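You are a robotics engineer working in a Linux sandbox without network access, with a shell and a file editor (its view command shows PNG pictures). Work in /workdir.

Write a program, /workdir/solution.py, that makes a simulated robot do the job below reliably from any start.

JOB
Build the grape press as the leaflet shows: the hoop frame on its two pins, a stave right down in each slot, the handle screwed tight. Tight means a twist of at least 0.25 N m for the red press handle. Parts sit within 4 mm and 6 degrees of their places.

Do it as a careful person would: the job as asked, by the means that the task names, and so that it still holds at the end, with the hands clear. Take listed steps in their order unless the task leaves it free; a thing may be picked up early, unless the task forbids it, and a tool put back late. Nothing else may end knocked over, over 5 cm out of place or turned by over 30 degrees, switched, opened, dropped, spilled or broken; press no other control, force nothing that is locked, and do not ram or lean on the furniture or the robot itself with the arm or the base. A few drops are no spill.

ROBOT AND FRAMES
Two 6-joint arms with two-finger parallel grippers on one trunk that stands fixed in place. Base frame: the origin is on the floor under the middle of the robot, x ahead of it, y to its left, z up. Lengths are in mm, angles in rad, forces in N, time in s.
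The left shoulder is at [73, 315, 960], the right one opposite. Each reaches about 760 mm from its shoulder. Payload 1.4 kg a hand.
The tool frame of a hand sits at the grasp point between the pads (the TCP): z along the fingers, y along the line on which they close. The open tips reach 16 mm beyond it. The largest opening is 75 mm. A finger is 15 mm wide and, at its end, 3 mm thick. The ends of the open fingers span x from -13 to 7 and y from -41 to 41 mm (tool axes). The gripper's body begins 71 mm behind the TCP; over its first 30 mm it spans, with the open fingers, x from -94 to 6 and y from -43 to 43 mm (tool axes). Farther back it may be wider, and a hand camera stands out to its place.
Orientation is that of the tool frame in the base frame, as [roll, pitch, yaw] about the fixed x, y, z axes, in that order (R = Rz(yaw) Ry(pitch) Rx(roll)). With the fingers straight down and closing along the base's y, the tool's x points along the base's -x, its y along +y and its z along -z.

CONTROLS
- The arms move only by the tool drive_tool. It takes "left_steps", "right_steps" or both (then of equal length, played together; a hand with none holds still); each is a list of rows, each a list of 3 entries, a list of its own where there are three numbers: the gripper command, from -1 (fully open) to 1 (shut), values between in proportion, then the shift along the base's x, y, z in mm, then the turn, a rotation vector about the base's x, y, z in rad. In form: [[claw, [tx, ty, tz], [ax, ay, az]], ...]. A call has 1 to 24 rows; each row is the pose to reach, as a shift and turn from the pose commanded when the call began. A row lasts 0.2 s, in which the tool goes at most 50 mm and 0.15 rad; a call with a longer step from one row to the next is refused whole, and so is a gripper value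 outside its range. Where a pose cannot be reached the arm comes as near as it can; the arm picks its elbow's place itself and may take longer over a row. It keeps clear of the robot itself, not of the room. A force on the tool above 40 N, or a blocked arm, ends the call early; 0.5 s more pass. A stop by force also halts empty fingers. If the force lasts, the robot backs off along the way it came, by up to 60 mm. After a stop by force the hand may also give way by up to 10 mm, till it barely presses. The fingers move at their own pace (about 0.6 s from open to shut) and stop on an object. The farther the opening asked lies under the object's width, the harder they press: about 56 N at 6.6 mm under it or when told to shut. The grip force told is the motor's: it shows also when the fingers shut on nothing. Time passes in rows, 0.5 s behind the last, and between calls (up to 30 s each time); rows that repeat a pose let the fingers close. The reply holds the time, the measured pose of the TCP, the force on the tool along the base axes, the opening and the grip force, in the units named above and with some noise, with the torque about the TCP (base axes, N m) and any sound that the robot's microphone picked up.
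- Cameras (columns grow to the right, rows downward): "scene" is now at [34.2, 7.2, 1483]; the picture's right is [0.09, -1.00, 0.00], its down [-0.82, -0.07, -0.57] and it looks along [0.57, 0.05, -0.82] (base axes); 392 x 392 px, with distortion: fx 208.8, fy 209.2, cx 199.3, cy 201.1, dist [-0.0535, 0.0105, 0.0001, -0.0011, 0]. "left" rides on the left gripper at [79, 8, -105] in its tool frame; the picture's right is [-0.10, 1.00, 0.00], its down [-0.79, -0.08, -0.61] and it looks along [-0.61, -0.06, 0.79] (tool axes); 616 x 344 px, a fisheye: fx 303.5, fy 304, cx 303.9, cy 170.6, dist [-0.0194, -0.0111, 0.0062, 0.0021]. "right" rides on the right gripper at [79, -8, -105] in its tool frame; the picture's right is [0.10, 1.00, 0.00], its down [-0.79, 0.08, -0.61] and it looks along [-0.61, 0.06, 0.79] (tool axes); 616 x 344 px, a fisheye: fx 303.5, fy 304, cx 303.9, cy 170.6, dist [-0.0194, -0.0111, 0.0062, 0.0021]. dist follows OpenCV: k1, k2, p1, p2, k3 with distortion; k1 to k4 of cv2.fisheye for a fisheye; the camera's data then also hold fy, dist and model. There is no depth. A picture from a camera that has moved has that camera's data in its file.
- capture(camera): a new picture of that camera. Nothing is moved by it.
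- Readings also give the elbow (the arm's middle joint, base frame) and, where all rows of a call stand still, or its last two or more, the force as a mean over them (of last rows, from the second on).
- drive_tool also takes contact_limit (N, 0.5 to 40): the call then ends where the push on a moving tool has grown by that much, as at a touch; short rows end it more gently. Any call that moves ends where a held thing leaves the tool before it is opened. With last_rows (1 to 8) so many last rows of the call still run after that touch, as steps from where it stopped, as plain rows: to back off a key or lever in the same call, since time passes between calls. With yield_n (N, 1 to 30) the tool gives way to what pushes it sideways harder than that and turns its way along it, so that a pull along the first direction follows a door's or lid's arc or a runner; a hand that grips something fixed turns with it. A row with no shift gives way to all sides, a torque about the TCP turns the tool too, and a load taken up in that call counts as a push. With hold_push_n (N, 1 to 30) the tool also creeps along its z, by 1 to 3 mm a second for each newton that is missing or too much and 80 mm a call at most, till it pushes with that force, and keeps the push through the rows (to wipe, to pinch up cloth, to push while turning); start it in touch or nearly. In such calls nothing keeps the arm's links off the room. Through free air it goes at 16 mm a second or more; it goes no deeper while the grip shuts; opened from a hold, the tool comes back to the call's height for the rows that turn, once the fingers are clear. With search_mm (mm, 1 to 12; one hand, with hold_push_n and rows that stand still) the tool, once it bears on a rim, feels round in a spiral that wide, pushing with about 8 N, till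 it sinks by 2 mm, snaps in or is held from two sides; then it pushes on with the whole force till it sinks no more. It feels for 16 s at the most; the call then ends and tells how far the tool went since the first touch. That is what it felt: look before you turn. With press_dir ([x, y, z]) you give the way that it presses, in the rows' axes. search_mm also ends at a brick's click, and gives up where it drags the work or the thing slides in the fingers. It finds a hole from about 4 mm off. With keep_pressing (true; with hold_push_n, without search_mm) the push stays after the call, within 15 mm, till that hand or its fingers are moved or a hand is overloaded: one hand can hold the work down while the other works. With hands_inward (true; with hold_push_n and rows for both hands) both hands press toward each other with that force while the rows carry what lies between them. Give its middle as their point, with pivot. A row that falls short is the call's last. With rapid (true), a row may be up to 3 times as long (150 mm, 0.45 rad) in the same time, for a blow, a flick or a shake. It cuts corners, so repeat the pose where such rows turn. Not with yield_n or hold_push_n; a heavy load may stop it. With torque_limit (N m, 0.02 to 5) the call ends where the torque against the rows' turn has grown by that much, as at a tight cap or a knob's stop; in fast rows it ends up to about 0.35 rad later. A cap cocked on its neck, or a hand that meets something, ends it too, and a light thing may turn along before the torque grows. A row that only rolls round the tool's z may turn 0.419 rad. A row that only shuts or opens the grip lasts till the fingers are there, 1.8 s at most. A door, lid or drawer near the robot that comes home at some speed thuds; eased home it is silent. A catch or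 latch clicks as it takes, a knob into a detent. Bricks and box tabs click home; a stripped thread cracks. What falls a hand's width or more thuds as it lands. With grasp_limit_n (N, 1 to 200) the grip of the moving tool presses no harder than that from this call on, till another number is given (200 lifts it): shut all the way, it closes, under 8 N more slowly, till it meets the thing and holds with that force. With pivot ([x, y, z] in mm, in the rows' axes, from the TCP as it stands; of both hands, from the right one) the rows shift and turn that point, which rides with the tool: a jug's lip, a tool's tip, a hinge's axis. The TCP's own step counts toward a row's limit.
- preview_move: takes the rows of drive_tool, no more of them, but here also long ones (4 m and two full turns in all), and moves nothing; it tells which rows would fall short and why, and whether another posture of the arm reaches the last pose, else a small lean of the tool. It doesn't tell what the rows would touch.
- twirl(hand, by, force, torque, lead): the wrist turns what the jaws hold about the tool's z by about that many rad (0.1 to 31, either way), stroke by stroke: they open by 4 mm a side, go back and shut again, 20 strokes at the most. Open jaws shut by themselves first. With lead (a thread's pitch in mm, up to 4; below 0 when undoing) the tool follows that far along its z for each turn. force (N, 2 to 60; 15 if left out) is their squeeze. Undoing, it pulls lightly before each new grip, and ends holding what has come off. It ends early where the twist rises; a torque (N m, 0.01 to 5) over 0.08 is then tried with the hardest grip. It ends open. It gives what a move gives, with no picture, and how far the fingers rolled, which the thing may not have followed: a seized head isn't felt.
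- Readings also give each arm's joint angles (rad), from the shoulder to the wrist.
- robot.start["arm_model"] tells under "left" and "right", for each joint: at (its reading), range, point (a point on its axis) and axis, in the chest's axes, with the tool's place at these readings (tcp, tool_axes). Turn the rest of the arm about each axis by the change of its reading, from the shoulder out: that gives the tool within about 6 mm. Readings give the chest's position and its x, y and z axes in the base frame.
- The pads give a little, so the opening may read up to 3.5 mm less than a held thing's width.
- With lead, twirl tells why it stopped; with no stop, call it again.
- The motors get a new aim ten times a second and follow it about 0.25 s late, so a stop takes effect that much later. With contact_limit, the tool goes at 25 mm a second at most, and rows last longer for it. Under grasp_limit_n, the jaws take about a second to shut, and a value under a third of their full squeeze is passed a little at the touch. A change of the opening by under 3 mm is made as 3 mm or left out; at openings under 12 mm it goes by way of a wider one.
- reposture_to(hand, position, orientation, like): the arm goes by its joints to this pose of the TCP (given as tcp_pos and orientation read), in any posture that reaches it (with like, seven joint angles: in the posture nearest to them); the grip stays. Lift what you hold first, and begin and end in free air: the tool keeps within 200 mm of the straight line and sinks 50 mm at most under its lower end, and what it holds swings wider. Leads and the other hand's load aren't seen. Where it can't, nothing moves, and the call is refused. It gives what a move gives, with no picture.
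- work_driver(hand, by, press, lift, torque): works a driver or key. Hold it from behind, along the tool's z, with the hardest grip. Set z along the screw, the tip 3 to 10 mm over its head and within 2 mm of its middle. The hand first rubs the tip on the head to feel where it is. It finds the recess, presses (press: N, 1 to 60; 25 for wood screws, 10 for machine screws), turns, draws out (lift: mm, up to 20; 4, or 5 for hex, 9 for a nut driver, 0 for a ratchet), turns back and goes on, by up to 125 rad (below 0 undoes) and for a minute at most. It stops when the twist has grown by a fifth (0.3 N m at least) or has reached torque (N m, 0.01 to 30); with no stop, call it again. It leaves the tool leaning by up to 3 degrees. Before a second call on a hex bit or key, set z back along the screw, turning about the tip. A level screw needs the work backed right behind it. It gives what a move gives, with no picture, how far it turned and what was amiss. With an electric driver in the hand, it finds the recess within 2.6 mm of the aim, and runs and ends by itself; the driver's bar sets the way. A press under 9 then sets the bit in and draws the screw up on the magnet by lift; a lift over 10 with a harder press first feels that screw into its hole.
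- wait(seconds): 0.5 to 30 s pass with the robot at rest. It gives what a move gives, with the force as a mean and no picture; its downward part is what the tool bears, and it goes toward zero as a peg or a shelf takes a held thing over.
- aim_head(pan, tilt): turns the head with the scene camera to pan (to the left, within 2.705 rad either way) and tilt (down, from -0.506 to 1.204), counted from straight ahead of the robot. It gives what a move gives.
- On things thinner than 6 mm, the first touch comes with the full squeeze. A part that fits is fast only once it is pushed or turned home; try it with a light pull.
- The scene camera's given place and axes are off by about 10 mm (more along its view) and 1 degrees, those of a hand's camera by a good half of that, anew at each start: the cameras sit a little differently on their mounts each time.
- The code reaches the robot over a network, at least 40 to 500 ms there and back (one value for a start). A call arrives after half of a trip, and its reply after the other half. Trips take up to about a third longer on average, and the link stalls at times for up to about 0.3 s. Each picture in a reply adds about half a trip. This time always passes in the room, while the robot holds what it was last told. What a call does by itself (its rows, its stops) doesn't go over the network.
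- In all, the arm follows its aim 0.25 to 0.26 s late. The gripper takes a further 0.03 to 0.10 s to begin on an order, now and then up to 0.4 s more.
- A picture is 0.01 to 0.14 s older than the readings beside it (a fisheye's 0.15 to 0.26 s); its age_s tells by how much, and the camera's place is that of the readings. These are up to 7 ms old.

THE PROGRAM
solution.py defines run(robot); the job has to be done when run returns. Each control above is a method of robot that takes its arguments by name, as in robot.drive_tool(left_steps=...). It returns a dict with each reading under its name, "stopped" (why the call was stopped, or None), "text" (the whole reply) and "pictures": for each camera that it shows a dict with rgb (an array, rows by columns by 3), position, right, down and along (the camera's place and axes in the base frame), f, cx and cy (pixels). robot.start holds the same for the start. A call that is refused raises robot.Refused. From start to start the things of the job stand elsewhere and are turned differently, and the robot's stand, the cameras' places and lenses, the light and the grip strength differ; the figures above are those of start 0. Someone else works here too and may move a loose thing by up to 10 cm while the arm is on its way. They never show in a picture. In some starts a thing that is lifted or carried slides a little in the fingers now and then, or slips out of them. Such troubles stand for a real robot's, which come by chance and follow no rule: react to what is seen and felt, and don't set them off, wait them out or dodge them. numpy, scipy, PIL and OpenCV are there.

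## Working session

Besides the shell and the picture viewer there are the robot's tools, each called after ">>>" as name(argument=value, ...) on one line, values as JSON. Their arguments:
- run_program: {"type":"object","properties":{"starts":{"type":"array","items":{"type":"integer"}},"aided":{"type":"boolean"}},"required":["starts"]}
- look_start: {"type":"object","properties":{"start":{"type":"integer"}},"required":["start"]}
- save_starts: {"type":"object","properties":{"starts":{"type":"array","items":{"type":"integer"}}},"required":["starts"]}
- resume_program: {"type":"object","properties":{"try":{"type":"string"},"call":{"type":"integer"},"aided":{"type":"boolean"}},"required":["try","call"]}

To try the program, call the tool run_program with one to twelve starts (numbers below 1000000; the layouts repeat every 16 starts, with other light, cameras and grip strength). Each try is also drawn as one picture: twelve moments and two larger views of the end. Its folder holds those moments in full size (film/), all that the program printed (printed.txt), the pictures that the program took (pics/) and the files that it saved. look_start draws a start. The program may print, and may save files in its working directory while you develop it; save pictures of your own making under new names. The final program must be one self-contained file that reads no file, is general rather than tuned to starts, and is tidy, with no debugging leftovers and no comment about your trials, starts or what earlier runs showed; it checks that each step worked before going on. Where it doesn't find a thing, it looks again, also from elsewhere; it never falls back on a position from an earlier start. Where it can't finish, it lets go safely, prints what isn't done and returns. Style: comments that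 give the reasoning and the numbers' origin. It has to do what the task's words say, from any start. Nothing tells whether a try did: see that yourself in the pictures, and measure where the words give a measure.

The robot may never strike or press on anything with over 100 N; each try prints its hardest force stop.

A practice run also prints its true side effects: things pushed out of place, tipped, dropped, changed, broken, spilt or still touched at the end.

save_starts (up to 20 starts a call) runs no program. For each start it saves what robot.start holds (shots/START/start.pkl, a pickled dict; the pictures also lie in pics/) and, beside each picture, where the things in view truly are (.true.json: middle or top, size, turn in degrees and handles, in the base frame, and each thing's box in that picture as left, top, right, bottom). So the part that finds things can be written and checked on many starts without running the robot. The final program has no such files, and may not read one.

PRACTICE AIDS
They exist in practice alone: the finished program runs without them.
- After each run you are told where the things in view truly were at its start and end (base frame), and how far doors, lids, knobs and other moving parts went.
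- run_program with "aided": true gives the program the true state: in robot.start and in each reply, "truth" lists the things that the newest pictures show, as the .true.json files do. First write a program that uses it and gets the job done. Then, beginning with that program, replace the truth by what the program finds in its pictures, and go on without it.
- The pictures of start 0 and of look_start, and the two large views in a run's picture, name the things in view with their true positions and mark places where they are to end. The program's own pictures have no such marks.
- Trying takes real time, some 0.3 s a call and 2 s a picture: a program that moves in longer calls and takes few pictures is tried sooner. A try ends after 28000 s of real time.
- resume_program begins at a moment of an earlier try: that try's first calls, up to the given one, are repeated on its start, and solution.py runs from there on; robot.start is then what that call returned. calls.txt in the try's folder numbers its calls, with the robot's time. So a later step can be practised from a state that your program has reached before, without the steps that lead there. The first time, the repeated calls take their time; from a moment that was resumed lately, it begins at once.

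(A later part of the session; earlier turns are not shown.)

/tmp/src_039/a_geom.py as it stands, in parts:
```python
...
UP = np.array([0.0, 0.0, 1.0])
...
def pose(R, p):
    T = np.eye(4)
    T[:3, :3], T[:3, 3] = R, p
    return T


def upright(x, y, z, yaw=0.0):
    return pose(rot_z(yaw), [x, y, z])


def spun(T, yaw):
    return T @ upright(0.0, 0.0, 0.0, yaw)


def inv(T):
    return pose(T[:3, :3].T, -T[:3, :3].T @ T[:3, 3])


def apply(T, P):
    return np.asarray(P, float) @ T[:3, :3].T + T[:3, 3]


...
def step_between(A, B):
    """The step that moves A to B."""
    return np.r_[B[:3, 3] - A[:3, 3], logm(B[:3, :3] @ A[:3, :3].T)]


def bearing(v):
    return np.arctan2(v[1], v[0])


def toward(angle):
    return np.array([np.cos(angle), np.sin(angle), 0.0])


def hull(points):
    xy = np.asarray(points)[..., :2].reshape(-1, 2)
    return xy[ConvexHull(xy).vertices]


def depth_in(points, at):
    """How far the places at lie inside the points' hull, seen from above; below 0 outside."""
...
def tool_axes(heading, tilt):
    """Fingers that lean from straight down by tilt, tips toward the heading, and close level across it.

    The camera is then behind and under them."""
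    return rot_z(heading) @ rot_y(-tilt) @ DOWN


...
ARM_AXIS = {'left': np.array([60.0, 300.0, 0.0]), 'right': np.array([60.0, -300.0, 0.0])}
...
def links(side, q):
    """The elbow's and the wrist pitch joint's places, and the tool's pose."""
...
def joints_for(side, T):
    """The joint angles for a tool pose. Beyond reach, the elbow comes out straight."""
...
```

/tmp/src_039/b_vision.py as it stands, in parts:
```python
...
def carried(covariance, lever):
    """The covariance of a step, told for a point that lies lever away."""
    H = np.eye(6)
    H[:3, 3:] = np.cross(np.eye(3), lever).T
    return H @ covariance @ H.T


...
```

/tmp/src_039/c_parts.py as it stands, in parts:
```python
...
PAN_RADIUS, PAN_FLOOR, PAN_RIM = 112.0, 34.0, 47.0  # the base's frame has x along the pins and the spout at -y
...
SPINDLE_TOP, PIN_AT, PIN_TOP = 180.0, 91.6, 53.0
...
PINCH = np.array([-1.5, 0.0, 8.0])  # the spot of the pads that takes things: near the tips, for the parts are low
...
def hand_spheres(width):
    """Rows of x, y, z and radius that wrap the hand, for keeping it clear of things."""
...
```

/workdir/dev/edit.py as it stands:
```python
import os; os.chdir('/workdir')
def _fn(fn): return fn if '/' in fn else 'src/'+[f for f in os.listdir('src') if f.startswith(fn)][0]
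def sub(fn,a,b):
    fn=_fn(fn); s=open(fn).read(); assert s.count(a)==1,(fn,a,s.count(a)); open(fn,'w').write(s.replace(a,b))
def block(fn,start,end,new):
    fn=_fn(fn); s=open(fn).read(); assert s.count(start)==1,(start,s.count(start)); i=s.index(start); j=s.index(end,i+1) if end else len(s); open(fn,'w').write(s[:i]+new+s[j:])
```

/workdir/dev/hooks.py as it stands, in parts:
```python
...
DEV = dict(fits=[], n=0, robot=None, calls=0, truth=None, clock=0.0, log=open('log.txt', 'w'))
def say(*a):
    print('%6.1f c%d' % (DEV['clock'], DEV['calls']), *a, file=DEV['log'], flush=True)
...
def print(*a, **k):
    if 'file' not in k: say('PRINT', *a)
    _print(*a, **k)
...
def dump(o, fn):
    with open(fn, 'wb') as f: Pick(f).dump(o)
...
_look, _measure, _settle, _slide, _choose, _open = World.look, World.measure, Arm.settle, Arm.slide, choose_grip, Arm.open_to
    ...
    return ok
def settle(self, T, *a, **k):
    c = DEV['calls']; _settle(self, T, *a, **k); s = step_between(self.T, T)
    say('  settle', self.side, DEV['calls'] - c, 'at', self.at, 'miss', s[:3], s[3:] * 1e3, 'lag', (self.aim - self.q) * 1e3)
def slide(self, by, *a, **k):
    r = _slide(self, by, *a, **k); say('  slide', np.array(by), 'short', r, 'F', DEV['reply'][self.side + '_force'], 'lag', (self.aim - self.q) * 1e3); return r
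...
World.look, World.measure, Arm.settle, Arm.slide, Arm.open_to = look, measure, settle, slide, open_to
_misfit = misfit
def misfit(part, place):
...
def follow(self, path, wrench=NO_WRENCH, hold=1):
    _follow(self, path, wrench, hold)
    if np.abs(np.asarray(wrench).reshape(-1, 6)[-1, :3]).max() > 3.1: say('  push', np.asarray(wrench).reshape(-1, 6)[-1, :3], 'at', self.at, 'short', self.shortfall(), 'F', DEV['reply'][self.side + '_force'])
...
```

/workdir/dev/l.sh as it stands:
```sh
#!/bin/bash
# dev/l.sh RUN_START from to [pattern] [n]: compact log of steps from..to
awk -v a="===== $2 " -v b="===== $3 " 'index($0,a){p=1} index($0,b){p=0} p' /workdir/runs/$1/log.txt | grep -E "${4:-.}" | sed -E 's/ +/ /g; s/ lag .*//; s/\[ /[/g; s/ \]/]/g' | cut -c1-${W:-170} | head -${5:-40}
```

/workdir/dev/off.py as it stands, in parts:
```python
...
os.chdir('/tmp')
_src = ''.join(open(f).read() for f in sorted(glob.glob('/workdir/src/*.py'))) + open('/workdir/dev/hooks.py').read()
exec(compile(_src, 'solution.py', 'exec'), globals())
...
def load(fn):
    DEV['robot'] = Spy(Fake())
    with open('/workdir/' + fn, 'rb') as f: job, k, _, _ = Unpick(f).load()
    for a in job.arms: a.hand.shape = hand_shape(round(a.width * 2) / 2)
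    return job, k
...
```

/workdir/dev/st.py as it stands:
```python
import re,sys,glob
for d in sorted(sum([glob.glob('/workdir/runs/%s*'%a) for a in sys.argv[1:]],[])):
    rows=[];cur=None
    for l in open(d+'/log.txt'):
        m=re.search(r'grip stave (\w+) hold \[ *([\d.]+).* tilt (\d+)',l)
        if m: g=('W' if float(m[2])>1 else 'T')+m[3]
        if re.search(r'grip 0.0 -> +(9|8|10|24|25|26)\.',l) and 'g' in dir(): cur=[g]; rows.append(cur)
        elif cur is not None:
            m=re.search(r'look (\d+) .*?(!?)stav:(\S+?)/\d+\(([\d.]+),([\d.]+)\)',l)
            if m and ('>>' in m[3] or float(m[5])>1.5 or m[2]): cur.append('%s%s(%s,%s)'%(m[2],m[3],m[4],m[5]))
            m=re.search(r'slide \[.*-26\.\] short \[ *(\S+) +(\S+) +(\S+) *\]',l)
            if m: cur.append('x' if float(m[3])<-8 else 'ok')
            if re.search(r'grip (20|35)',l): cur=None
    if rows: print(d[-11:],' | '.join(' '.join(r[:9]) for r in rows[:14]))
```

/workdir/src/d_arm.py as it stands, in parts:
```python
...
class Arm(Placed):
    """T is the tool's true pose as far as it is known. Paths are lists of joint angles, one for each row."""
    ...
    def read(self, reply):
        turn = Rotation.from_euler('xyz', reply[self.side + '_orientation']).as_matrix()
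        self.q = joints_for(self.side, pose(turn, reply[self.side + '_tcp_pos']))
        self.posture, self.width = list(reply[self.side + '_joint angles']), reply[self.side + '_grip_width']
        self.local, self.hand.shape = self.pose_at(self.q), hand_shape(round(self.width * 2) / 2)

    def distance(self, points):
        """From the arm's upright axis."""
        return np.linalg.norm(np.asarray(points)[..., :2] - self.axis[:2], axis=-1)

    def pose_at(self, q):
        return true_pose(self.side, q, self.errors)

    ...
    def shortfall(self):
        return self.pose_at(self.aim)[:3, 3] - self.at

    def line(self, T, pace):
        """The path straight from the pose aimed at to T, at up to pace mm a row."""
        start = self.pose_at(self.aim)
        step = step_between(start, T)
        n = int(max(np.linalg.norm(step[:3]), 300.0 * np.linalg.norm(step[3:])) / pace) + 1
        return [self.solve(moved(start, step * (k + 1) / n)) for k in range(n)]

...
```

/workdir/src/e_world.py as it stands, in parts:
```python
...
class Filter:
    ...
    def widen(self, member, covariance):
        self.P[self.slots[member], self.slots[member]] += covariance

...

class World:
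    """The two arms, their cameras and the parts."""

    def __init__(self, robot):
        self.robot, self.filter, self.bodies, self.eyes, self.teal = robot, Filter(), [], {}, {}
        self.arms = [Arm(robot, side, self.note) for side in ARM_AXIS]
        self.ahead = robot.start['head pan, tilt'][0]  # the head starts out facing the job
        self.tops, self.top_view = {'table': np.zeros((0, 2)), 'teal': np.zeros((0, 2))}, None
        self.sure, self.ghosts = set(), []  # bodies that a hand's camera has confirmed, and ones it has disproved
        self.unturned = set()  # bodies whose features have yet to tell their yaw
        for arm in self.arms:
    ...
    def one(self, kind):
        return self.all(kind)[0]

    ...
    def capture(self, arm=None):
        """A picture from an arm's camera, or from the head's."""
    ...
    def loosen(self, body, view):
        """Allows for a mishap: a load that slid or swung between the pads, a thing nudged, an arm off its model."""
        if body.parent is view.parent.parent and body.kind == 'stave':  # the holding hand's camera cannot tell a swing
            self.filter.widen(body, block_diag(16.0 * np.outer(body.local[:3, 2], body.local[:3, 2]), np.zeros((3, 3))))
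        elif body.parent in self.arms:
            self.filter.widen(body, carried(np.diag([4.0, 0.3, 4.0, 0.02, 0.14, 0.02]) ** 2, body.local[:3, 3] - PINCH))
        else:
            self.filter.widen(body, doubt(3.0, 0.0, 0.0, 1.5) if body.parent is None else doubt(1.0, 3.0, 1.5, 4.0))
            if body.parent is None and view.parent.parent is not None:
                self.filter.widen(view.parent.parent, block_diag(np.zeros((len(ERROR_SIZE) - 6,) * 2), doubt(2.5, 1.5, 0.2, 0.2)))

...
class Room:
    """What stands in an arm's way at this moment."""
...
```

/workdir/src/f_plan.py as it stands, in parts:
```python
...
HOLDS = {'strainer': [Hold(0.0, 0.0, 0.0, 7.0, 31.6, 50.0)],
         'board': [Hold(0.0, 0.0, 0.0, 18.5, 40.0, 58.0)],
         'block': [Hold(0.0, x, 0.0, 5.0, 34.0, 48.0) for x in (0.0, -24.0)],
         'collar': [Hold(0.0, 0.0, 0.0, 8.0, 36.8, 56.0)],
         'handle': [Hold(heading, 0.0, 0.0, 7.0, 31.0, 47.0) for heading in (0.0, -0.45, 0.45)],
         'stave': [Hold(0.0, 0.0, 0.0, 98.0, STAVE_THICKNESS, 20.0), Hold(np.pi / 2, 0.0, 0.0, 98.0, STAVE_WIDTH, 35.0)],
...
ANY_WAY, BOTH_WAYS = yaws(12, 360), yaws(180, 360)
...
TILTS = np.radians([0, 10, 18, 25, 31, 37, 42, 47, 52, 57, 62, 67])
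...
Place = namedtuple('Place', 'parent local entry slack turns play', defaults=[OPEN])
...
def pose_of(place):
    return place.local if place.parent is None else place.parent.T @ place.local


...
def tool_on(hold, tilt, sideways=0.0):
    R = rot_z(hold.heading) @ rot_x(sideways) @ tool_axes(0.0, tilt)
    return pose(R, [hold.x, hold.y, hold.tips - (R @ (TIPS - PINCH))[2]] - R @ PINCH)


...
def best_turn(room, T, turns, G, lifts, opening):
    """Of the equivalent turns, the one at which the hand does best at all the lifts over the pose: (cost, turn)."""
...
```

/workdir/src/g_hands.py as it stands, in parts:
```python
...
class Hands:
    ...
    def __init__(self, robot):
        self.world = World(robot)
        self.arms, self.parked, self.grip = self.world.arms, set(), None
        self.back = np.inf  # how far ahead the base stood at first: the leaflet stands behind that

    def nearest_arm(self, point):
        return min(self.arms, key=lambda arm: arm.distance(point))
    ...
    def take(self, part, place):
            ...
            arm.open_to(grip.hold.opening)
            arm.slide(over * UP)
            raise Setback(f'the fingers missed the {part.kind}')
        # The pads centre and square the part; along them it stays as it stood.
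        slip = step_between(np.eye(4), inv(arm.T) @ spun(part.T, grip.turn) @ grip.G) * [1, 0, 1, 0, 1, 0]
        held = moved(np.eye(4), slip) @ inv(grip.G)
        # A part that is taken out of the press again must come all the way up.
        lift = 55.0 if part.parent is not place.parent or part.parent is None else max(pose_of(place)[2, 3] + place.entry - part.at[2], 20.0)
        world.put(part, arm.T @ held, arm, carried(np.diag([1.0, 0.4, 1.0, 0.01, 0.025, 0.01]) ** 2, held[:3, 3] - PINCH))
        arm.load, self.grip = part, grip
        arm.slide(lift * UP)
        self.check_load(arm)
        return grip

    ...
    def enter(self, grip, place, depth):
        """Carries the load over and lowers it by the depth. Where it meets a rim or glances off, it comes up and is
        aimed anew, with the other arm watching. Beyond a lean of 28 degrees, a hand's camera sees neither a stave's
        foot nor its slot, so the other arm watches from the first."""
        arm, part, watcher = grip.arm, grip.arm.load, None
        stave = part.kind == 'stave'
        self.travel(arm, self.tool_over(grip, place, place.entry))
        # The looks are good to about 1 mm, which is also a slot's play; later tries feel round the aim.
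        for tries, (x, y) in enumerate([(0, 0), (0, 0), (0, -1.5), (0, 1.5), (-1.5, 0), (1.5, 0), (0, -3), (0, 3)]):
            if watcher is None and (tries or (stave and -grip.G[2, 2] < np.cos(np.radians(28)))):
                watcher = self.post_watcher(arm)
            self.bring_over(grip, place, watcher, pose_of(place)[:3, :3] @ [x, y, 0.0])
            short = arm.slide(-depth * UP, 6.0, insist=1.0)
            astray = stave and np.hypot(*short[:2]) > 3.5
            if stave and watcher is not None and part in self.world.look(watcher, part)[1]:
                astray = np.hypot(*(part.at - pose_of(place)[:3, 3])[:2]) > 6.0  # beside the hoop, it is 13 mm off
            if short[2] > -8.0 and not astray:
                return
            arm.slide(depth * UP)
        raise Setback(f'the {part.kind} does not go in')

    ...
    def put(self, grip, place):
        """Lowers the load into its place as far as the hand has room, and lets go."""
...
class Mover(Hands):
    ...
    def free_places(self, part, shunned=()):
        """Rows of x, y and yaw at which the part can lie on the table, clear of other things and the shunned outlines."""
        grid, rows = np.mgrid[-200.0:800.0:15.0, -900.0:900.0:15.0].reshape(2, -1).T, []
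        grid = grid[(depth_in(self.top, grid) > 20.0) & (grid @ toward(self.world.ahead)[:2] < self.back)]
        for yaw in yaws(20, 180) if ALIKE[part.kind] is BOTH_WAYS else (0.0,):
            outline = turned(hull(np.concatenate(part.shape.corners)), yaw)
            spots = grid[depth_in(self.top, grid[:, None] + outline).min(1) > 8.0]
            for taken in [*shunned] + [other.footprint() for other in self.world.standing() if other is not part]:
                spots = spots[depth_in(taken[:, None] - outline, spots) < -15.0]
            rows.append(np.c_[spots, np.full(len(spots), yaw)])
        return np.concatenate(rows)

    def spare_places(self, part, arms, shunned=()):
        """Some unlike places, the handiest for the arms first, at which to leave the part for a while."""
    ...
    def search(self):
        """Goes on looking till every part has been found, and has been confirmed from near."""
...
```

>>> resume_program(try="041_start119", call=237, aided=true)

```text
start 119: the program ran to its end; ended at 560 s after 31 calls; force stops 0; side effects: none; picture: runs/042_start119/film.png
truly, at the start (base frame, mm): grape press base middle [408.0, 57.0, 830.0], turned -88.0 degrees; steel strainer middle [536.0, -158.0, 751.0], turned 174.0 degrees; round pressing board middle [484.0, -389.0, 755.0], turned 129.0 degrees; pressing block middle [418.0, -136.0, 749.0], turned -83.0 degrees; pressing block middle [342.0, -186.0, 749.0], turned -107.0 degrees; pressing block middle [258.0, -170.0, 749.0], turned 64.0 degrees; brass thrust collar middle [456.0, -264.0, 751.0], turned -69.0 degrees; slotted hoop frame middle [490.0, 339.0, 782.0], turned -97.0 degrees; oak stave middle [263.0, 443.0, 802.0], turned -81.0 degrees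; oak stave middle [269.0, 402.0, 802.0], turned -81.0 degrees; oak stave middle [276.0, 360.0, 802.0], turned -81.0 degrees; oak stave middle [282.0, 319.0, 802.0], turned -81.0 degrees; oak stave middle [288.0, 277.0, 802.0], turned -81.0 degrees; oak stave middle [295.0, 236.0, 802.0], turned -81.0 degrees; oak stave middle [315.0, 451.0, 802.0], turned -81.0 degrees; oak stave middle [321.0, 410.0, 802.0], turned -81.0 degrees
truly, at the end (base frame, mm): grape press base middle [408.0, 57.0, 830.0], turned -88.0 degrees; steel strainer middle [418.0, 57.0, 785.0], turned -157.0 degrees; round pressing board middle [419.0, 57.0, 811.0], turned 176.0 degrees; pressing block middle [418.0, 58.0, 835.0], turned -88.0 degrees; pressing block middle [418.0, 58.0, 853.0], turned 180.0 degrees; pressing block middle [418.0, 58.0, 871.0], turned 92.0 degrees; brass thrust collar middle [456.0, -264.0, 751.0], turned -69.0 degrees; slotted hoop frame middle [418.0, 58.0, 816.0], turned -88.0 degrees; oak stave middle [421.0, -10.0, 832.0], turned -178.0 degrees; oak stave middle [478.0, 26.0, 832.0], turned -118.0 degrees; oak stave middle [276.0, 360.0, 802.0], turned -81.0 degrees; oak stave middle [282.0, 319.0, 802.0], turned -81.0 degrees; oak stave middle [288.0, 277.0, 802.0], turned -81.0 degrees; oak stave middle [295.0, 236.0, 802.0], turned -81.0 degrees; oak stave middle [454.0, 0.0, 832.0], turned -148.0 degrees; oak stave middle [321.0, 410.0, 802.0], turned -81.0 degrees
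```

```bash
cd /workdir; W=170 dev/l.sh 042_start119 11 12 'foot|-26|grip|settle' 30; ls runs/042_start119/pics | grep png | tr '\n' ' '
```

```text
 0.0 c237 grip stave left hold [1.6 0. 0. 98. 26. 35.] tilt 31 turns 180 180 0.0s
 516.6 c242 settle left 1 at [268.4 406.9 916.7] miss [-0.2 -0.3 -1.2] [-3.1 2.9 -3.1]
 519.7 c244 settle left 1 at [267. 406.5 885.7] miss [0.8 -0.2 1.] [5.4 -5.5 -1.7]
 522.4 c246 settle left 1 at [267.2 405.8 886.2] miss [0.4 0.4 0.6] [1.8 -6.3 -1.5]
 523.9 c247 slide [-0. -0. -26.] short [-0.3 -0.8 -0.7] F [0.0, -0.1, 0.6]
 525.2 c248 grip 0.0 -> 25.0 at [267.9 407. 861.]
 535.2 c252 settle left 2 at [477.1 30.7 985.6] miss [0.1 0.7 -3.2] [6. 6.7 1.3]
 542.6 c254 settle right 2 at [325.2 -94.7 1043.1] miss [0.1 0.3 -0.2] [-3.1 2.5 1.9]
 542.6 c255 foot r/t/z [3. -1.4 12.4] mid [1.8 -1.1 11.9] yaw -0.2 TRUE mid [2. -1.7 10.] tilt 2 yaw -1
 542.6 c256 foot r/t/z [4.5 -1.5 12.] mid [2.9 -1.3 11.5] yaw -1.0 TRUE mid [2. -1.7 10.] tilt 2 yaw -1
 545.9 c257 settle left 1 at [476.6 30.9 982.7] miss [-0.2 0.9 0.1] [1.2 -1.4 3.7]
 545.9 c258 foot r/t/z [0.3 -0.9 8.8] mid [0.5 -0.8 8.3] yaw -0.3 TRUE mid [-0.2 -1.8 7.] tilt 0 yaw 0
 545.9 c259 foot r/t/z [0.6 -1. 8.8] mid [0.7 -0.8 8.3] yaw -0.8 TRUE mid [-0.2 -1.8 7.] tilt 0 yaw 0
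 549.2 c260 settle left 1 at [475.6 31.6 982.4] miss [0.5 0.5 0.6] [1.4 -6.9 1.1]
 551.1 c261 slide [-0. -0. -26.] short [-1.1 -0. 1.3] F [2.3, -1.2, -0.5]
 551.1 c262 foot r/t/z [0.7 0.8 -18.4] mid [0.9 0.8 -18.9] yaw -0.0 TRUE mid [-0.3 0.5 -20.] tilt 1 yaw 1
 557.5 c266 grip 35.0 -> 34.9 at [476.9 32.7 913.5]
277_left.png 284_left.png 286_left.png 291_left.png 296_left.png 297_right.png 300_left.png 301_right.png 304_right.png 310_left.png 
```

```bash
cd /workdir; cat dev/ov.py; python - <<'E'
import cv2, numpy as np
ims=[]
for r,n in (('041_start119',62),('041_start119',65),('041_start119',74),('042_start119',65)):
    im=cv2.imread(f'runs/{r}/ov/{n:03d}.jpg'); ims.append(cv2.resize(im[230:688,500:750],None,fx=1.6,fy=1.6,interpolation=cv2.INTER_CUBIC))
cv2.imwrite('dev/m.png',np.hstack(ims))
E
```

```text
import sys,cv2,numpy as np,glob
d=glob.glob('/workdir/runs/%s*'%sys.argv[1])[-1]; ims=[]
import os
for n in [n for n in sys.argv[3:] if os.path.exists("%s/ov/%03d.jpg"%(d,int(n)))]:
    im=cv2.imread('%s/ov/%03d.jpg'%(d,int(n))); k=float(sys.argv[2]); im=cv2.resize(im,None,fx=k,fy=k,interpolation=cv2.INTER_AREA); cv2.putText(im,n,(4,18),0,.6,(0,255,255),2); ims.append(im)
h=max(i.shape[0] for i in ims); w=max(i.shape[1] for i in ims); cols=min(len(ims),max(1,1900//w))
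ims=[cv2.copyMakeBorder(i,0,h-i.shape[0],0,w-i.shape[1],0) for i in ims]
while len(ims)%cols: ims.append(ims[0]*0)
cv2.imwrite('/workdir/dev/m.png',np.vstack([np.hstack(ims[i:i+cols]) for i in range(0,len(ims),cols)]))
```

View /workdir/dev/m.png

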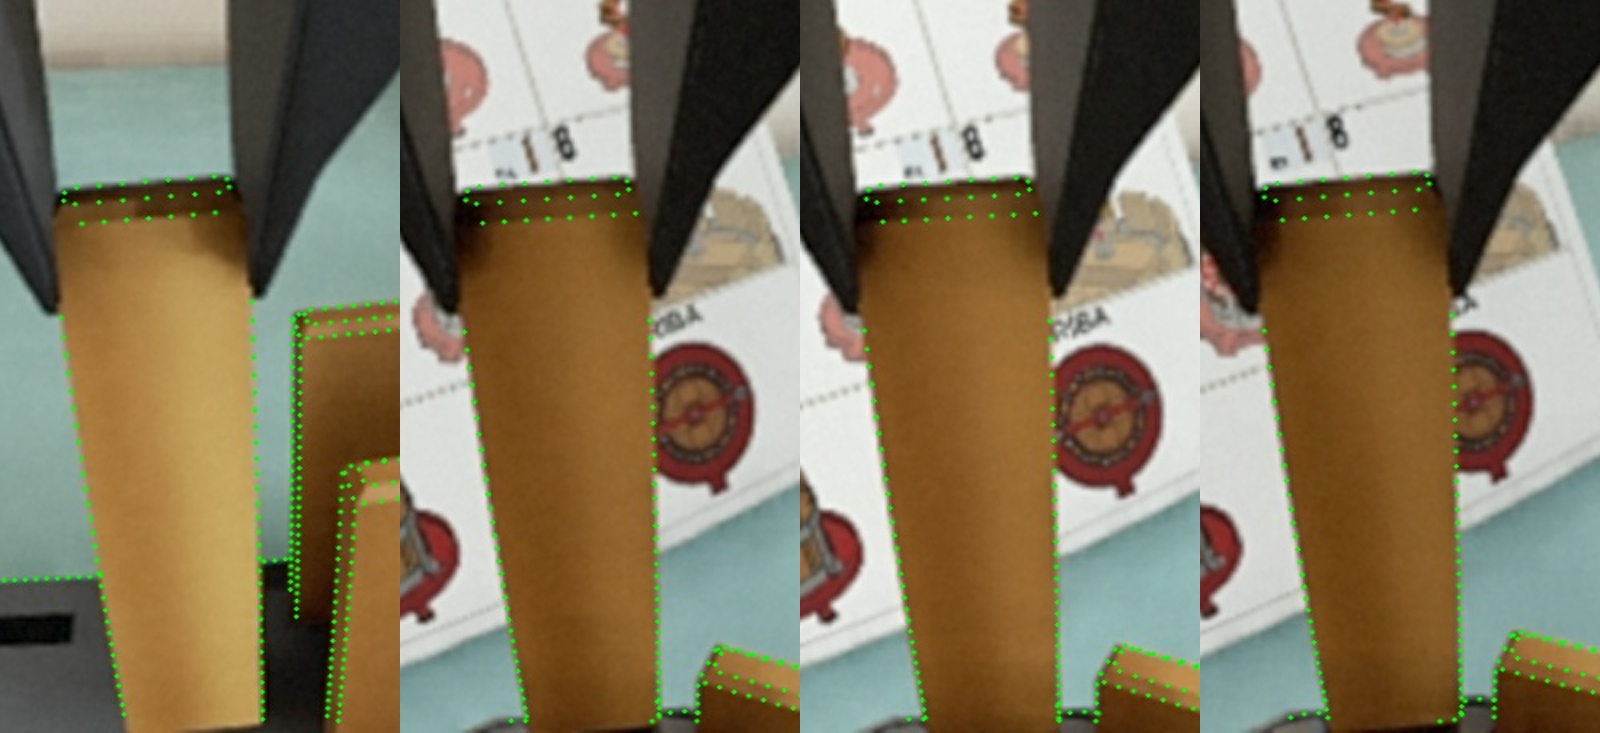

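```bash
cd /workdir; cat > solution.py <<'E'
import numpy as np
def run(robot):
    def show(tag, r=None):
        c = robot.capture(camera='right'); tr = c['truth']
        F = [t for t in tr if 'frame' in t['name']][0]
        S = max([t for t in tr if 'oak stave' in t['name']], key=lambda t: t['centre'][2])
        print(tag, 'frame', F['centre'], F['yaw'], 'stave', S['centre'], S['yaw'], S['tilt'], S['foot_top_z'], r and (r['left_tcp_pos'], r['left_force']))
    show('stuck')
    def go(t, a): return robot.drive_tool(left_steps=[[1, t, a]] * 3)
    show('yaw+', go([0, 0, 0], [0, 0, 0.04]))
    show('yaw-', go([0, 0, 0], [0, 0, -0.08]))
    show('yaw0', go([0, 0, 0], [0, 0, 0.04]))
    show('down10', go([0, 0, -10], [0, 0, 0]))
E
```

```text
(no output)
```

>>> resume_program(try="041_start119", call=267, aided=true)

```text
start 119: the program ran to its end; ended at 567 s after 9 calls; force stops 0; side effects: press stave1 is still touched; picture: runs/043_start119/film.png
truly, at the start (base frame, mm): grape press base middle [408.0, 57.0, 830.0], turned -88.0 degrees; steel strainer middle [536.0, -158.0, 751.0], turned 174.0 degrees; round pressing board middle [484.0, -389.0, 755.0], turned 129.0 degrees; pressing block middle [418.0, -136.0, 749.0], turned -83.0 degrees; pressing block middle [342.0, -186.0, 749.0], turned -107.0 degrees; pressing block middle [258.0, -170.0, 749.0], turned 64.0 degrees; brass thrust collar middle [456.0, -264.0, 751.0], turned -69.0 degrees; slotted hoop frame middle [490.0, 339.0, 782.0], turned -97.0 degrees; oak stave middle [263.0, 443.0, 802.0], turned -81.0 degrees; oak stave middle [269.0, 402.0, 802.0], turned -81.0 degrees; oak stave middle [276.0, 360.0, 802.0], turned -81.0 degrees; oak stave middle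 [282.0, 319.0, 802.0], turned -81.0 degrees; oak stave middle [288.0, 277.0, 802.0], turned -81.0 degrees; oak stave middle [295.0, 236.0, 802.0], turned -81.0 degrees; oak stave middle [315.0, 451.0, 802.0], turned -81.0 degrees; oak stave middle [321.0, 410.0, 802.0], turned -81.0 degrees
truly, at the end (base frame, mm): grape press base middle [408.0, 57.0, 830.0], turned -88.0 degrees; steel strainer middle [418.0, 57.0, 785.0], turned -157.0 degrees; round pressing board middle [419.0, 57.0, 811.0], turned 176.0 degrees; pressing block middle [418.0, 58.0, 835.0], turned -88.0 degrees; pressing block middle [418.0, 58.0, 853.0], turned 180.0 degrees; pressing block middle [418.0, 58.0, 871.0], turned 92.0 degrees; brass thrust collar middle [456.0, -264.0, 751.0], turned -69.0 degrees; slotted hoop frame middle [419.0, 58.0, 816.0], turned -88.0 degrees; oak stave middle [421.0, -10.0, 832.0], turned -178.0 degrees; oak stave middle [479.0, 25.0, 891.0], turned -116.0 degrees; oak stave middle [276.0, 360.0, 802.0], turned -81.0 degrees; oak stave middle [282.0, 319.0, 802.0], turned -81.0 degrees; oak stave middle [288.0, 277.0, 802.0], turned -81.0 degrees; oak stave middle [295.0, 236.0, 802.0], turned -81.0 degrees; oak stave middle [454.0, 0.0, 832.0], turned -148.0 degrees; oak stave middle [321.0, 410.0, 802.0], turned -81.0 degrees
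stuck frame [418.0, 58.0, 816.0] -88.0 stave [477.0, 26.0, 911.0] -115.0 1 [854.0, 969.0] None
yaw+ frame [419.0, 58.0, 816.0] -88.0 stave [478.0, 26.0, 912.0] -115.0 1 [854.0, 969.0] ([474.9, 31.9, 966.2], [-1.4, 1.4, 5.9])
yaw- frame [419.0, 58.0, 816.0] -88.0 stave [478.0, 25.0, 898.0] -117.0 1 [841.0, 956.0] ([475.8, 30.9, 953.5], [-1.0, 0.1, -0.5])
yaw0 frame [419.0, 58.0, 816.0] -88.0 stave [479.0, 25.0, 898.0] -116.0 1 [840.0, 956.0] ([476.1, 31.1, 953.5], [0.7, -0.3, -0.1])
down10 frame [419.0, 58.0, 816.0] -88.0 stave [479.0, 25.0, 891.0] -116.0 1 [833.0, 949.0] ([476.0, 31.1, 946.4], [0.6, 1.0, 2.3])
```

```bash
cd /workdir; python - <<'E'
exec(open('/workdir/dev/edit.py').read())
sub('e',"""            self.filter.widen(body, carried(np.diag([4.0, 0.3, 4.0, 0.02, 0.14, 0.02]) ** 2, body.local[:3, 3] - PINCH))
""","""            self.filter.widen(body, doubt_in_fingers(body, body.local, 4.0, 0.14, 0.02))
""")
sub('e',"""

class World:""",'''

def doubt_in_fingers(part, held, slide, swing, give):
    """The covariance of a part that is held at this pose. It can slide and swing along the pads; across them
    they give a little, though not to a light stave."""
    give *= 0.15 if part.kind == 'stave' else 1.0
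    return carried(np.diag([slide, 0.35, slide, give, swing, give]) ** 2, held[:3, 3] - PINCH)


class World:''')
sub('g',"carried(np.diag([1.0, 0.4, 1.0, 0.01, 0.025, 0.01]) ** 2, held[:3, 3] - PINCH))","doubt_in_fingers(part, held, 1.0, 0.025, 0.01))")
sub('d',"""    def settle(self, T,""",'''    def wiggle(self, point):
        """Turns the tool to and fro about the upright through the point, till what has jammed under it sinks."""
        start, about = self.pose_at(self.aim), upright(*point)
        for turn in (0.045, -0.045, 0.0):
            if self.shortfall()[2] < -8.0:
                self.follow(self.line(spun(about, turn) @ inv(about) @ start, 7.0))
        return self.shortfall()

    def settle(self, T,''')
sub('g',"""            short = arm.slide(-depth * UP, 6.0, insist=1.0)
""","""            short = arm.slide(-depth * UP, 6.0, insist=1.0)
            if stave:  # turned by 3 degrees, it jams in the slot's mouth
                short = arm.wiggle(part.at)
""")
sub('/workdir/dev/hooks.py',"_misfit = misfit","""_wg = Arm.wiggle
def wiggle(self, p):
    c = DEV['calls']; r = _wg(self, p)
    if DEV['calls'] > c: say('  WIGGLE', DEV['calls'] - c, r)
    return r
Arm.wiggle = wiggle
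_misfit = misfit""")
sub('/workdir/dev/st.py',"            if re.search(r'grip (20|35)',l)","""            m=re.search(r'WIGGLE (\\d) \\[ *(\\S+) +(\\S+) +(\\S+?) *\\]',l)
            if m: cur.append('w'+m[1]+('x' if float(m[4])<-8 else 'ok'))
            if re.search(r'grip (20|35)',l)""")
E
cat > /tmp/f1.py <<'E'
import sys; sys.path.insert(0,'/workdir/dev')
import off; from off import *
job,k=load('runs/041_start118/ck07.pkl'); w=job.world; fr=w.one('frame'); b=job.base
print(fr.at,np.degrees(fr.yaw),b.at,np.degrees(b.yaw),[a.distance(b.at) for a in job.arms], job.back); print(hull(job.top).round().tolist())
place=Place(b, upright(0.0, 0.0, PAN_FLOOR), SPINDLE_TOP + 11.0 - PAN_FLOOR, 0.0, BOTH_WAYS, 5.5)
for arm in job.arms:
    room=Room(w,arm,ignore=[fr,*w.arms])
    for hi,hold in enumerate(HOLDS['frame']):
        row=''
        for tilt in TILTS[:-2]:
            G=tool_on(hold,tilt)
            a=best_turn(room,fr.T,BOTH_WAYS,G,(0,25,55),hold.opening)[0]; c=best_turn(room,pose_of(place),BOTH_WAYS,G,(0,place.entry/2,place.entry),hold.opening)[0]
            row+=' '+('T' if a<np.inf else '.')+('P' if c<np.inf else '.')
        print(arm.side,hi,row)
print(len(job.free_places(fr)), [pose_of(p)[:2,3].round().tolist() for p in job.spare_places(fr,[job.arms[0]])][:30])
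E
python /tmp/f1.py
```

```text
[563.6 281.8 740. ] -6.221836085209072 [465.6   5.4 740. ] -89.27968070432681 [np.float64(501.29336753383035), np.float64(507.7149484178689)] 506.4226050506059
[[357.0, -233.0], [381.0, -642.0], [416.0, -654.0], [530.0, -658.0], [970.0, -651.0], [1031.0, -647.0], [1031.0, -295.0], [1019.0, 593.0], [1010.0, 626.0], [1000.0, 630.0], [894.0, 630.0], [788.0, 627.0], [747.0, 615.0], [595.0, 568.0], [574.0, 557.0], [348.0, 421.0], [348.0, 421.0], [348.0, 159.0], [350.0, 9.0]]
left 0  T. .. .. .. .. .. .. .P .P .P
left 1  T. T. T. T. .. .. .. .. .. ..
left 2  .. .. .. .. T. T. T. T. T. T.
left 3  .. T. T. T. .. .. .. .. .. ..
left 4  .. T. T. T. .. .. .. .. .. ..
left 5  .. .. .. T. T. T. T. T. T. T.
left 6  T. T. T. T. .. .. .. .. .. ..
left 7  .. .. .. .. .. .. .P TP TP .P
right 0  .. .. .. .. .. .. .. .P .P .P
right 1  .. .. .. .. .. .. .. .. .. ..
right 2  .. .. .. .. .. .. .. .. .. ..
right 3  .. .. .. .. .. .. .P .. .. ..
right 4  .. .. .. .. .. .. .. .. .. ..
right 5  .. .. .. .. .. .. .. .. .. ..
right 6  .. .. .. .. .. .. .. .. .. ..
right 7  .. .. .. .. .. .. .P .P .P .P
56 [[490.0, -525.0], [475.0, -525.0], [460.0, -540.0], [475.0, -525.0], [505.0, -540.0], [505.0, -540.0], [460.0, -540.0], [490.0, -570.0], [505.0, -540.0], [505.0, -540.0], [505.0, -570.0]]
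```

```bash
cd /workdir; python - <<'E'
exec(open('/workdir/dev/edit.py').read())
sub('g',"""        grid = grid[(depth_in(self.top, grid) > 20.0) & (grid @ toward(self.world.ahead)[:2] < self.back)]
""","""        own = np.linalg.norm(grid - (part.at if part.parent is None else self.vacated)[:2], axis=1) < 16.0
        grid = grid[(depth_in(self.top, grid) > 20.0) & (own | (grid @ toward(self.world.ahead)[:2] < self.back))]
""")
sub('g',"""        self.back = np.inf  # how far ahead the base stood at first: the leaflet stands behind that
""","""        self.back = np.inf  # how far ahead the base stood at first: the leaflet stands behind that
        self.vacated = np.zeros(3)  # where the last part was taken from
""")
sub('g',"""        world.put(part, arm.T @ held, arm, doubt_in_fingers(part, held, 1.0, 0.025, 0.01))
        arm.load, self.grip = part, grip
""","""        arm.load, self.grip, self.vacated = part, grip, part.at
        world.put(part, arm.T @ held, arm, doubt_in_fingers(part, held, 1.0, 0.025, 0.01))
""")
E
cat >> /tmp/f1.py <<'E'
fr.place(upright(*fr.at,np.radians(-96)))
for p in job.spare_places(fr,[job.arms[0]]):
    g=off._choose(w,job.arms[:1],fr,place,where=pose_of(p)); h=off._choose(w,job.arms,fr,p)
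    print(pose_of(p)[:2,3], round(np.degrees(bearing(pose_of(p)[:3,0]))), bool(g), bool(h))
E
python /tmp/f1.py | tail -n +20 | head -12
{ cat src/a_geom.py; cat <<'E'
import re, pickle
def run(robot):
    out = []
    for side in ('right', 'left'):
        T0 = pose(Rotation.from_euler('xyz', robot.start[side + '_orientation']).as_matrix(), robot.start[side + '_tcp_pos'])
        s = np.sign(ARM_AXIS[side][1])
        for az, z, swing, tilt in itertools.product((-1.2, -0.8, -0.4, 0.0, 0.5, 1.0, 1.5), (757, 860, 980), (-0.9, 0, 0.9), (0.0, 0.45)):
            if side == 'left' and (swing or tilt): continue
            Ts = [pose(tool_axes(s * az + swing, tilt), ARM_AXIS[side] + r * toward(s * az) + z * UP) for r in np.arange(400, 120, -12)]
            rows = [[0.3, d[:3].tolist(), d[3:].tolist()] for d in (step_between(T0, T) for T in Ts)]
            try: t = robot.preview_move(**{side + '_steps': rows})['text']
            except robot.Refused as e: t = 'REFUSED %s' % e
            out.append((side, az, z, swing, tilt, Ts, t))
    pickle.dump(out, open('prev.pkl', 'wb'))
    print(out[0][-1][:500])
E
} > solution.py
```

```text
[550. 285.] 120 False True
[550. 285.] 60 False True
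[565. 270.] 20 True True
[565. 270.] 140 True True
[565. 270.] 100 False True
[ 490. -525.] 0 False False
[ 475. -525.] 140 False False
[ 460. -540.] 60 False False
[ 475. -525.] 40 False False
[ 505. -540.] 60 False False
[ 505. -540.] 160 False False
[ 460. -540.] 120 False False
```

>>> run_program(starts=[9], aided=true)

```text
start 9: the program ran to its end; ended at 40 s after 147 calls; force stops 0; side effects: none; picture: runs/044_start9/film.png
truly, at the start (base frame, mm): grape press base middle [409.0, -409.0, 830.0], turned -135.0 degrees; steel strainer middle [376.0, -654.0, 751.0], turned 42.0 degrees; round pressing board middle [282.0, -786.0, 755.0], turned 148.0 degrees; pressing block middle [252.0, -551.0, 749.0], turned 120.0 degrees; pressing block middle [122.0, -516.0, 749.0], turned 8.0 degrees; pressing block middle [253.0, -324.0, 749.0], turned -141.0 degrees; brass thrust collar middle [183.0, -636.0, 751.0], turned -36.0 degrees; slotted hoop frame middle [642.0, -267.0, 782.0], turned -152.0 degrees; oak stave middle [588.0, -17.0, 802.0], turned -132.0 degrees; oak stave middle [560.0, -49.0, 802.0], turned -132.0 degrees; oak stave middle [532.0, -80.0, 802.0], turned -132.0 degrees; oak stave middle [504.0, -111.0, 802.0], turned -132.0 degrees; oak stave middle [476.0, -142.0, 802.0], turned -132.0 degrees; oak stave middle [448.0, -174.0, 802.0], turned -132.0 degrees; oak stave middle [627.0, -52.0, 802.0], turned -132.0 degrees; oak stave middle [599.0, -83.0, 802.0], turned -132.0 degrees
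truly, at the end (base frame, mm): grape press base middle [409.0, -409.0, 830.0], turned -135.0 degrees; steel strainer middle [376.0, -654.0, 751.0], turned 42.0 degrees; round pressing board middle [282.0, -786.0, 755.0], turned 148.0 degrees; pressing block middle [252.0, -551.0, 749.0], turned 120.0 degrees; pressing block middle [122.0, -516.0, 749.0], turned 8.0 degrees; pressing block middle [253.0, -324.0, 749.0], turned -141.0 degrees; brass thrust collar middle [183.0, -636.0, 751.0], turned -36.0 degrees; slotted hoop frame middle [642.0, -267.0, 782.0], turned -152.0 degrees; oak stave middle [588.0, -17.0, 802.0], turned -132.0 degrees; oak stave middle [560.0, -49.0, 802.0], turned -132.0 degrees; oak stave middle [532.0, -80.0, 802.0], turned -132.0 degrees; oak stave middle [504.0, -111.0, 802.0], turned -132.0 degrees; oak stave middle [476.0, -142.0, 802.0], turned -132.0 degrees; oak stave middle [448.0, -174.0, 802.0], turned -132.0 degrees; oak stave middle [627.0, -52.0, 802.0], turned -132.0 degrees; oak stave middle [599.0, -83.0, 802.0], turned -132.0 degrees
right hand would fall short: row 5, 6, 7, 8, 9, 10, 11, 12, 13, 14, 15, 16, 17, 18, 19, 20, 21, 22, 23, 24 (row 5: the arm would meet the robot's body; short by 5.0 mm and 0.0 rad; no clear posture reaches the last pose from here)
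```

```bash
cd /workdir; cat > /tmp/p1.py <<'E'
import sys,re; sys.path.insert(0,'/workdir/dev')
import off; from off import *
out=pickle.load(open('/workdir/runs/044_start9/prev.pkl','rb'))
D={}; C=[]
for side,az,z,sw,ti,Ts,t in out:
    m=re.search(r'\(row (\d+): ([^;]*)',t)
    k=int(m[1])-1 if m else None
    D.setdefault((side,z,sw,ti),[]).append('  -  ' if k is None else '%3d%s '%(400-12*k,'b' if 'body' in m[2] else 'o' if 'other' in m[2] else '?'))
    C.append((side,Ts,k,m and m[2]))
for k,v in sorted(D.items()): print('%-26s'%(k,),''.join(v))
print(set(c[3] for c in C))
for side,Ts,k,why in C:
    if k and 'body' in why and side=='right' and abs(Ts[0][2,3]-757)<1 and Ts[0][2,2]<-.99:
        T=Ts[k]; print(T[:3,3].round(), 'cam',apply(T,[86,0,-115]).round(),'body',apply(T,[-44,0,-85]).round())
E
python /tmp/p1.py
```

```text
('left', 757, 0, 0.0)      400b 208b 136b 136b 148b 172b 196b 
('left', 860, 0, 0.0)      388b 196b 160b 160b 160b 160b 160b 
('left', 980, 0, 0.0)      400? 400? 400? 400? 400? 400? 400? 
('right', 757, -0.9, 0.0)  352b 160b 136b 148b 184b 184b 172b 
('right', 757, -0.9, 0.45) 400b 352b 256b 196b 184b 220b 232b 
('right', 757, 0, 0.0)     400b 208b 136b 136b 148b 172b 196b 
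('right', 757, 0, 0.45)    400b 280b 256b 244b 268b 292b 268b 
('right', 757, 0.9, 0.0)   400b 244b 172b 148b 148b 184b 184b 
('right', 757, 0.9, 0.45)  400b 244b 184b 184b 196b 232b 208b 
('right', 860, -0.9, 0.0)  328b 160b 136b 136b 160b 172b 160b 
('right', 860, -0.9, 0.45) 328b 160b 136b 136b 160b 172b 160b 
('right', 860, 0, 0.0)     400b 196b 160b 160b 160b 160b 160b 
('right', 860, 0, 0.45)    400b 196b 196b 196b 196b 196b 196b 
('right', 860, 0.9, 0.0)   400b 208b 148b 136b 136b 196b 160b 
('right', 860, 0.9, 0.45)  400b 208b 148b 136b 136b 184b 160b 
('right', 980, -0.9, 0.0)    -    -    -    -    -    -    -  
('right', 980, -0.9, 0.45)   -    -    -    -    -    -    -  
('right', 980, 0, 0.0)     400? 400? 400? 400? 400? 400? 400? 
('right', 980, 0, 0.45)      -    -    -    -    -    -    -  
('right', 980, 0.9, 0.0)     -    -    -    -    -    -    -  
('right', 980, 0.9, 0.45)    -    -    -    -    -    -    -  
{None, 'joint 4 at its end (1 is at the shoulder)', "the arm would meet the robot's body"}
[188.  28. 757.] cam [105.   3. 872.] body [230.  41. 842.]
[ 171. -185.  757.] cam [  86. -177.  872.] body [ 215. -190.  842.]
[ 205. -151.  757.] cam [ 145. -212.  872.] body [ 236. -119.  842.]
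[ 230. -125.  757.] cam [ 241. -210.  872.] body [224. -81. 842.]
[ 185. -247.  757.] cam [ 110. -206.  872.] body [ 224. -268.  842.]
[ 185. -247.  757.] cam [ 106. -281.  872.] body [ 226. -230.  842.]
[ 218. -233.  757.] cam [ 195. -316.  872.] body [ 230. -191.  842.]
[ 208. -300.  757.] cam [ 155. -233.  872.] body [ 235. -334.  842.]
[ 196. -300.  757.] cam [ 110. -300.  872.] body [ 240. -300.  842.]
[ 208. -300.  757.] cam [ 155. -367.  872.] body [ 235. -266.  842.]
[ 221. -388.  757.] cam [ 207. -303.  872.] body [ 229. -432.  842.]
[ 190. -371.  757.] cam [ 114. -330.  872.] body [ 228. -392.  842.]
[ 190. -371.  757.] cam [ 111. -404.  872.] body [ 230. -354.  842.]
[ 159. -455.  757.] cam [ 187. -373.  872.] body [ 145. -496.  842.]
[ 153. -445.  757.] cam [ 106. -372.  872.] body [ 177. -482.  842.]
[ 159. -455.  757.] cam [  74. -446.  872.] body [ 203. -459.  842.]
[  72. -472.  757.] cam [ 136. -413.  872.] body [  40. -501.  842.]
[  74. -496.  757.] cam [  68. -410.  872.] body [  77. -539.  842.]
[  73. -484.  757.] cam [   2. -435.  872.] body [ 109. -508.  842.]
```

```bash
cd /workdir; cat > /tmp/p2.py <<'E'
import sys,re; sys.path.insert(0,'/workdir/dev')
import off; from off import *
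from scipy.optimize import differential_evolution
out=pickle.load(open('/workdir/runs/044_start9/prev.pkl','rb'))
S=hand_spheres(26); D=[]
for side,az,z,sw,ti,Ts,t in out:
    m=re.search(r'\(row (\d+): ([^;]*)',t)
    if m and 'body' in m[2]:
        k=int(m[1])-1
        if az==-1.2:
            q=joints_for(side,Ts[k]); e,w,_=links(side,q); print(side,z,sw,ti,k,'az %.2f'%q[0],'elbow',e.round(),'wrist',w.round(),'tcp',Ts[k][:3,3].round(),re.search(r'short by (\S+)',t)[1]); continue
        D.append((apply(Ts[k],S[:,:3]),apply(Ts[k-1],S[:,:3]),(side,az,z,sw,ti,400-12*k)))
def gap(P,p):
    X,Y,Z,R,H=p; P=P*[1,1,1]; P[:,1]=np.abs(P[:,1])
    d=P-[X,Y,Z]; box=np.where(d.max(1)<0,d.max(1),np.linalg.norm(np.maximum(d,0),axis=1))
    c=np.c_[np.hypot(P[:,0]-60,P[:,1]-300)-R,P[:,2]-H]; cyl=np.where(c.max(1)<0,c.max(1),np.linalg.norm(np.maximum(c,0),axis=1))
    return np.min(np.minimum(box,cyl)-S[:,3])
def res(p): return np.array([max(gap(a,p),0)+min(gap(b,p),0) for a,b,_ in D])
r=differential_evolution(lambda p:np.sum(np.abs(res(p))),[(120,220),(380,480),(760,880),(30,110),(850,1000)],maxiter=25,popsize=8,seed=0,polish=False)
print(r.x,r.fun); e=res(r.x); print([(D[i][2],round(e[i])) for i in np.argsort(-np.abs(e))[:14]])
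E
python /tmp/p2.py
```

```text
right 757 -0.9 0.0 4 az 1.11 elbow [ 145. -130. 1162.] wrist [230.  41. 997.] tcp [188.  28. 757.] 5.0
right 757 -0.9 0.45 0 az 1.27 elbow [ 113. -130. 1171.] wrist [168.  44. 997.] tcp [205.  73. 757.] 78.0
right 757 0 0.0 0 az 1.20 elbow [ 142.  -89. 1125.] wrist [221. 114. 997.] tcp [205.  73. 757.] 86.0
right 757 0 0.45 0 az 1.20 elbow [ 120. -145. 1180.] wrist [181.  12. 993.] tcp [205.  73. 757.] 110.0
right 757 0.9 0.0 0 az 1.28 elbow [ 122.  -92. 1135.] wrist [183. 111. 997.] tcp [205.  73. 757.] 118.0
right 757 0.9 0.45 0 az 1.13 elbow [ 136. -139. 1171.] wrist [213.  27. 997.] tcp [205.  73. 757.] 90.0
right 860 -0.9 0.0 6 az 1.10 elbow [ 117. -187. 1202.] wrist [ 221.   19. 1100.] tcp [179.   6. 860.] 10.0
right 860 -0.9 0.45 6 az 1.28 elbow [  79. -235. 1220.] wrist [ 142.  -22. 1100.] tcp [179.   6. 860.] 7.0
right 860 0 0.0 0 az 1.20 elbow [ 132. -116. 1155.] wrist [ 221.  114. 1100.] tcp [205.  73. 860.] 6.0
right 860 0 0.45 0 az 1.20 elbow [ 100. -198. 1208.] wrist [ 181.   12. 1096.] tcp [205.  73. 860.] 4.0
right 860 0.9 0.0 0 az 1.28 elbow [ 113. -123. 1166.] wrist [ 183.  111. 1100.] tcp [205.  73. 860.] 12.0
right 860 0.9 0.45 0 az 1.13 elbow [ 115. -183. 1200.] wrist [ 213.   27. 1100.] tcp [205.  73. 860.] 4.0
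left 757 0 0.0 0 az -1.20 elbow [ 142.   89. 1125.] wrist [ 221. -114.  997.] tcp [205. -73. 757.] 72.0
left 860 0 0.0 1 az -1.20 elbow [ 128.  125. 1164.] wrist [ 217. -103. 1100.] tcp [201. -62. 860.] 10.0
[174.  438.3 849.   51.5 983.3] 407.01918144117184
[(('right', -0.8, 757, 0, 0.45, 280), -28), (('right', 0.0, 757, 0.9, 0.45, 184), -27), (('right', 1.5, 757, 0.9, 0.45, 208), -20), (('right', 0.5, 757, 0.9, 0.45, 196), -19), (('right', 1.0, 757, 0, 0.45, 292), -17), (('right', 0.0, 757, -0.9, 0.45, 196), -15), (('right', -0.8, 860, 0.9, 0.45, 208), 14), (('right', -0.8, 860, 0.9, 0.0, 208), 13), (('left', -0.4, 757, 0, 0.0, 136), -12), (('right', -0.4, 757, 0, 0.0, 136), -12), (('right', 0.0, 757, 0, 0.0, 136), -12), (('left', 0.0, 757, 0, 0.0, 136), -12), (('right', -0.8, 757, -0.9, 0.45, 352), -11), (('right', 1.0, 757, 0.9, 0.0, 184), -11)]
```

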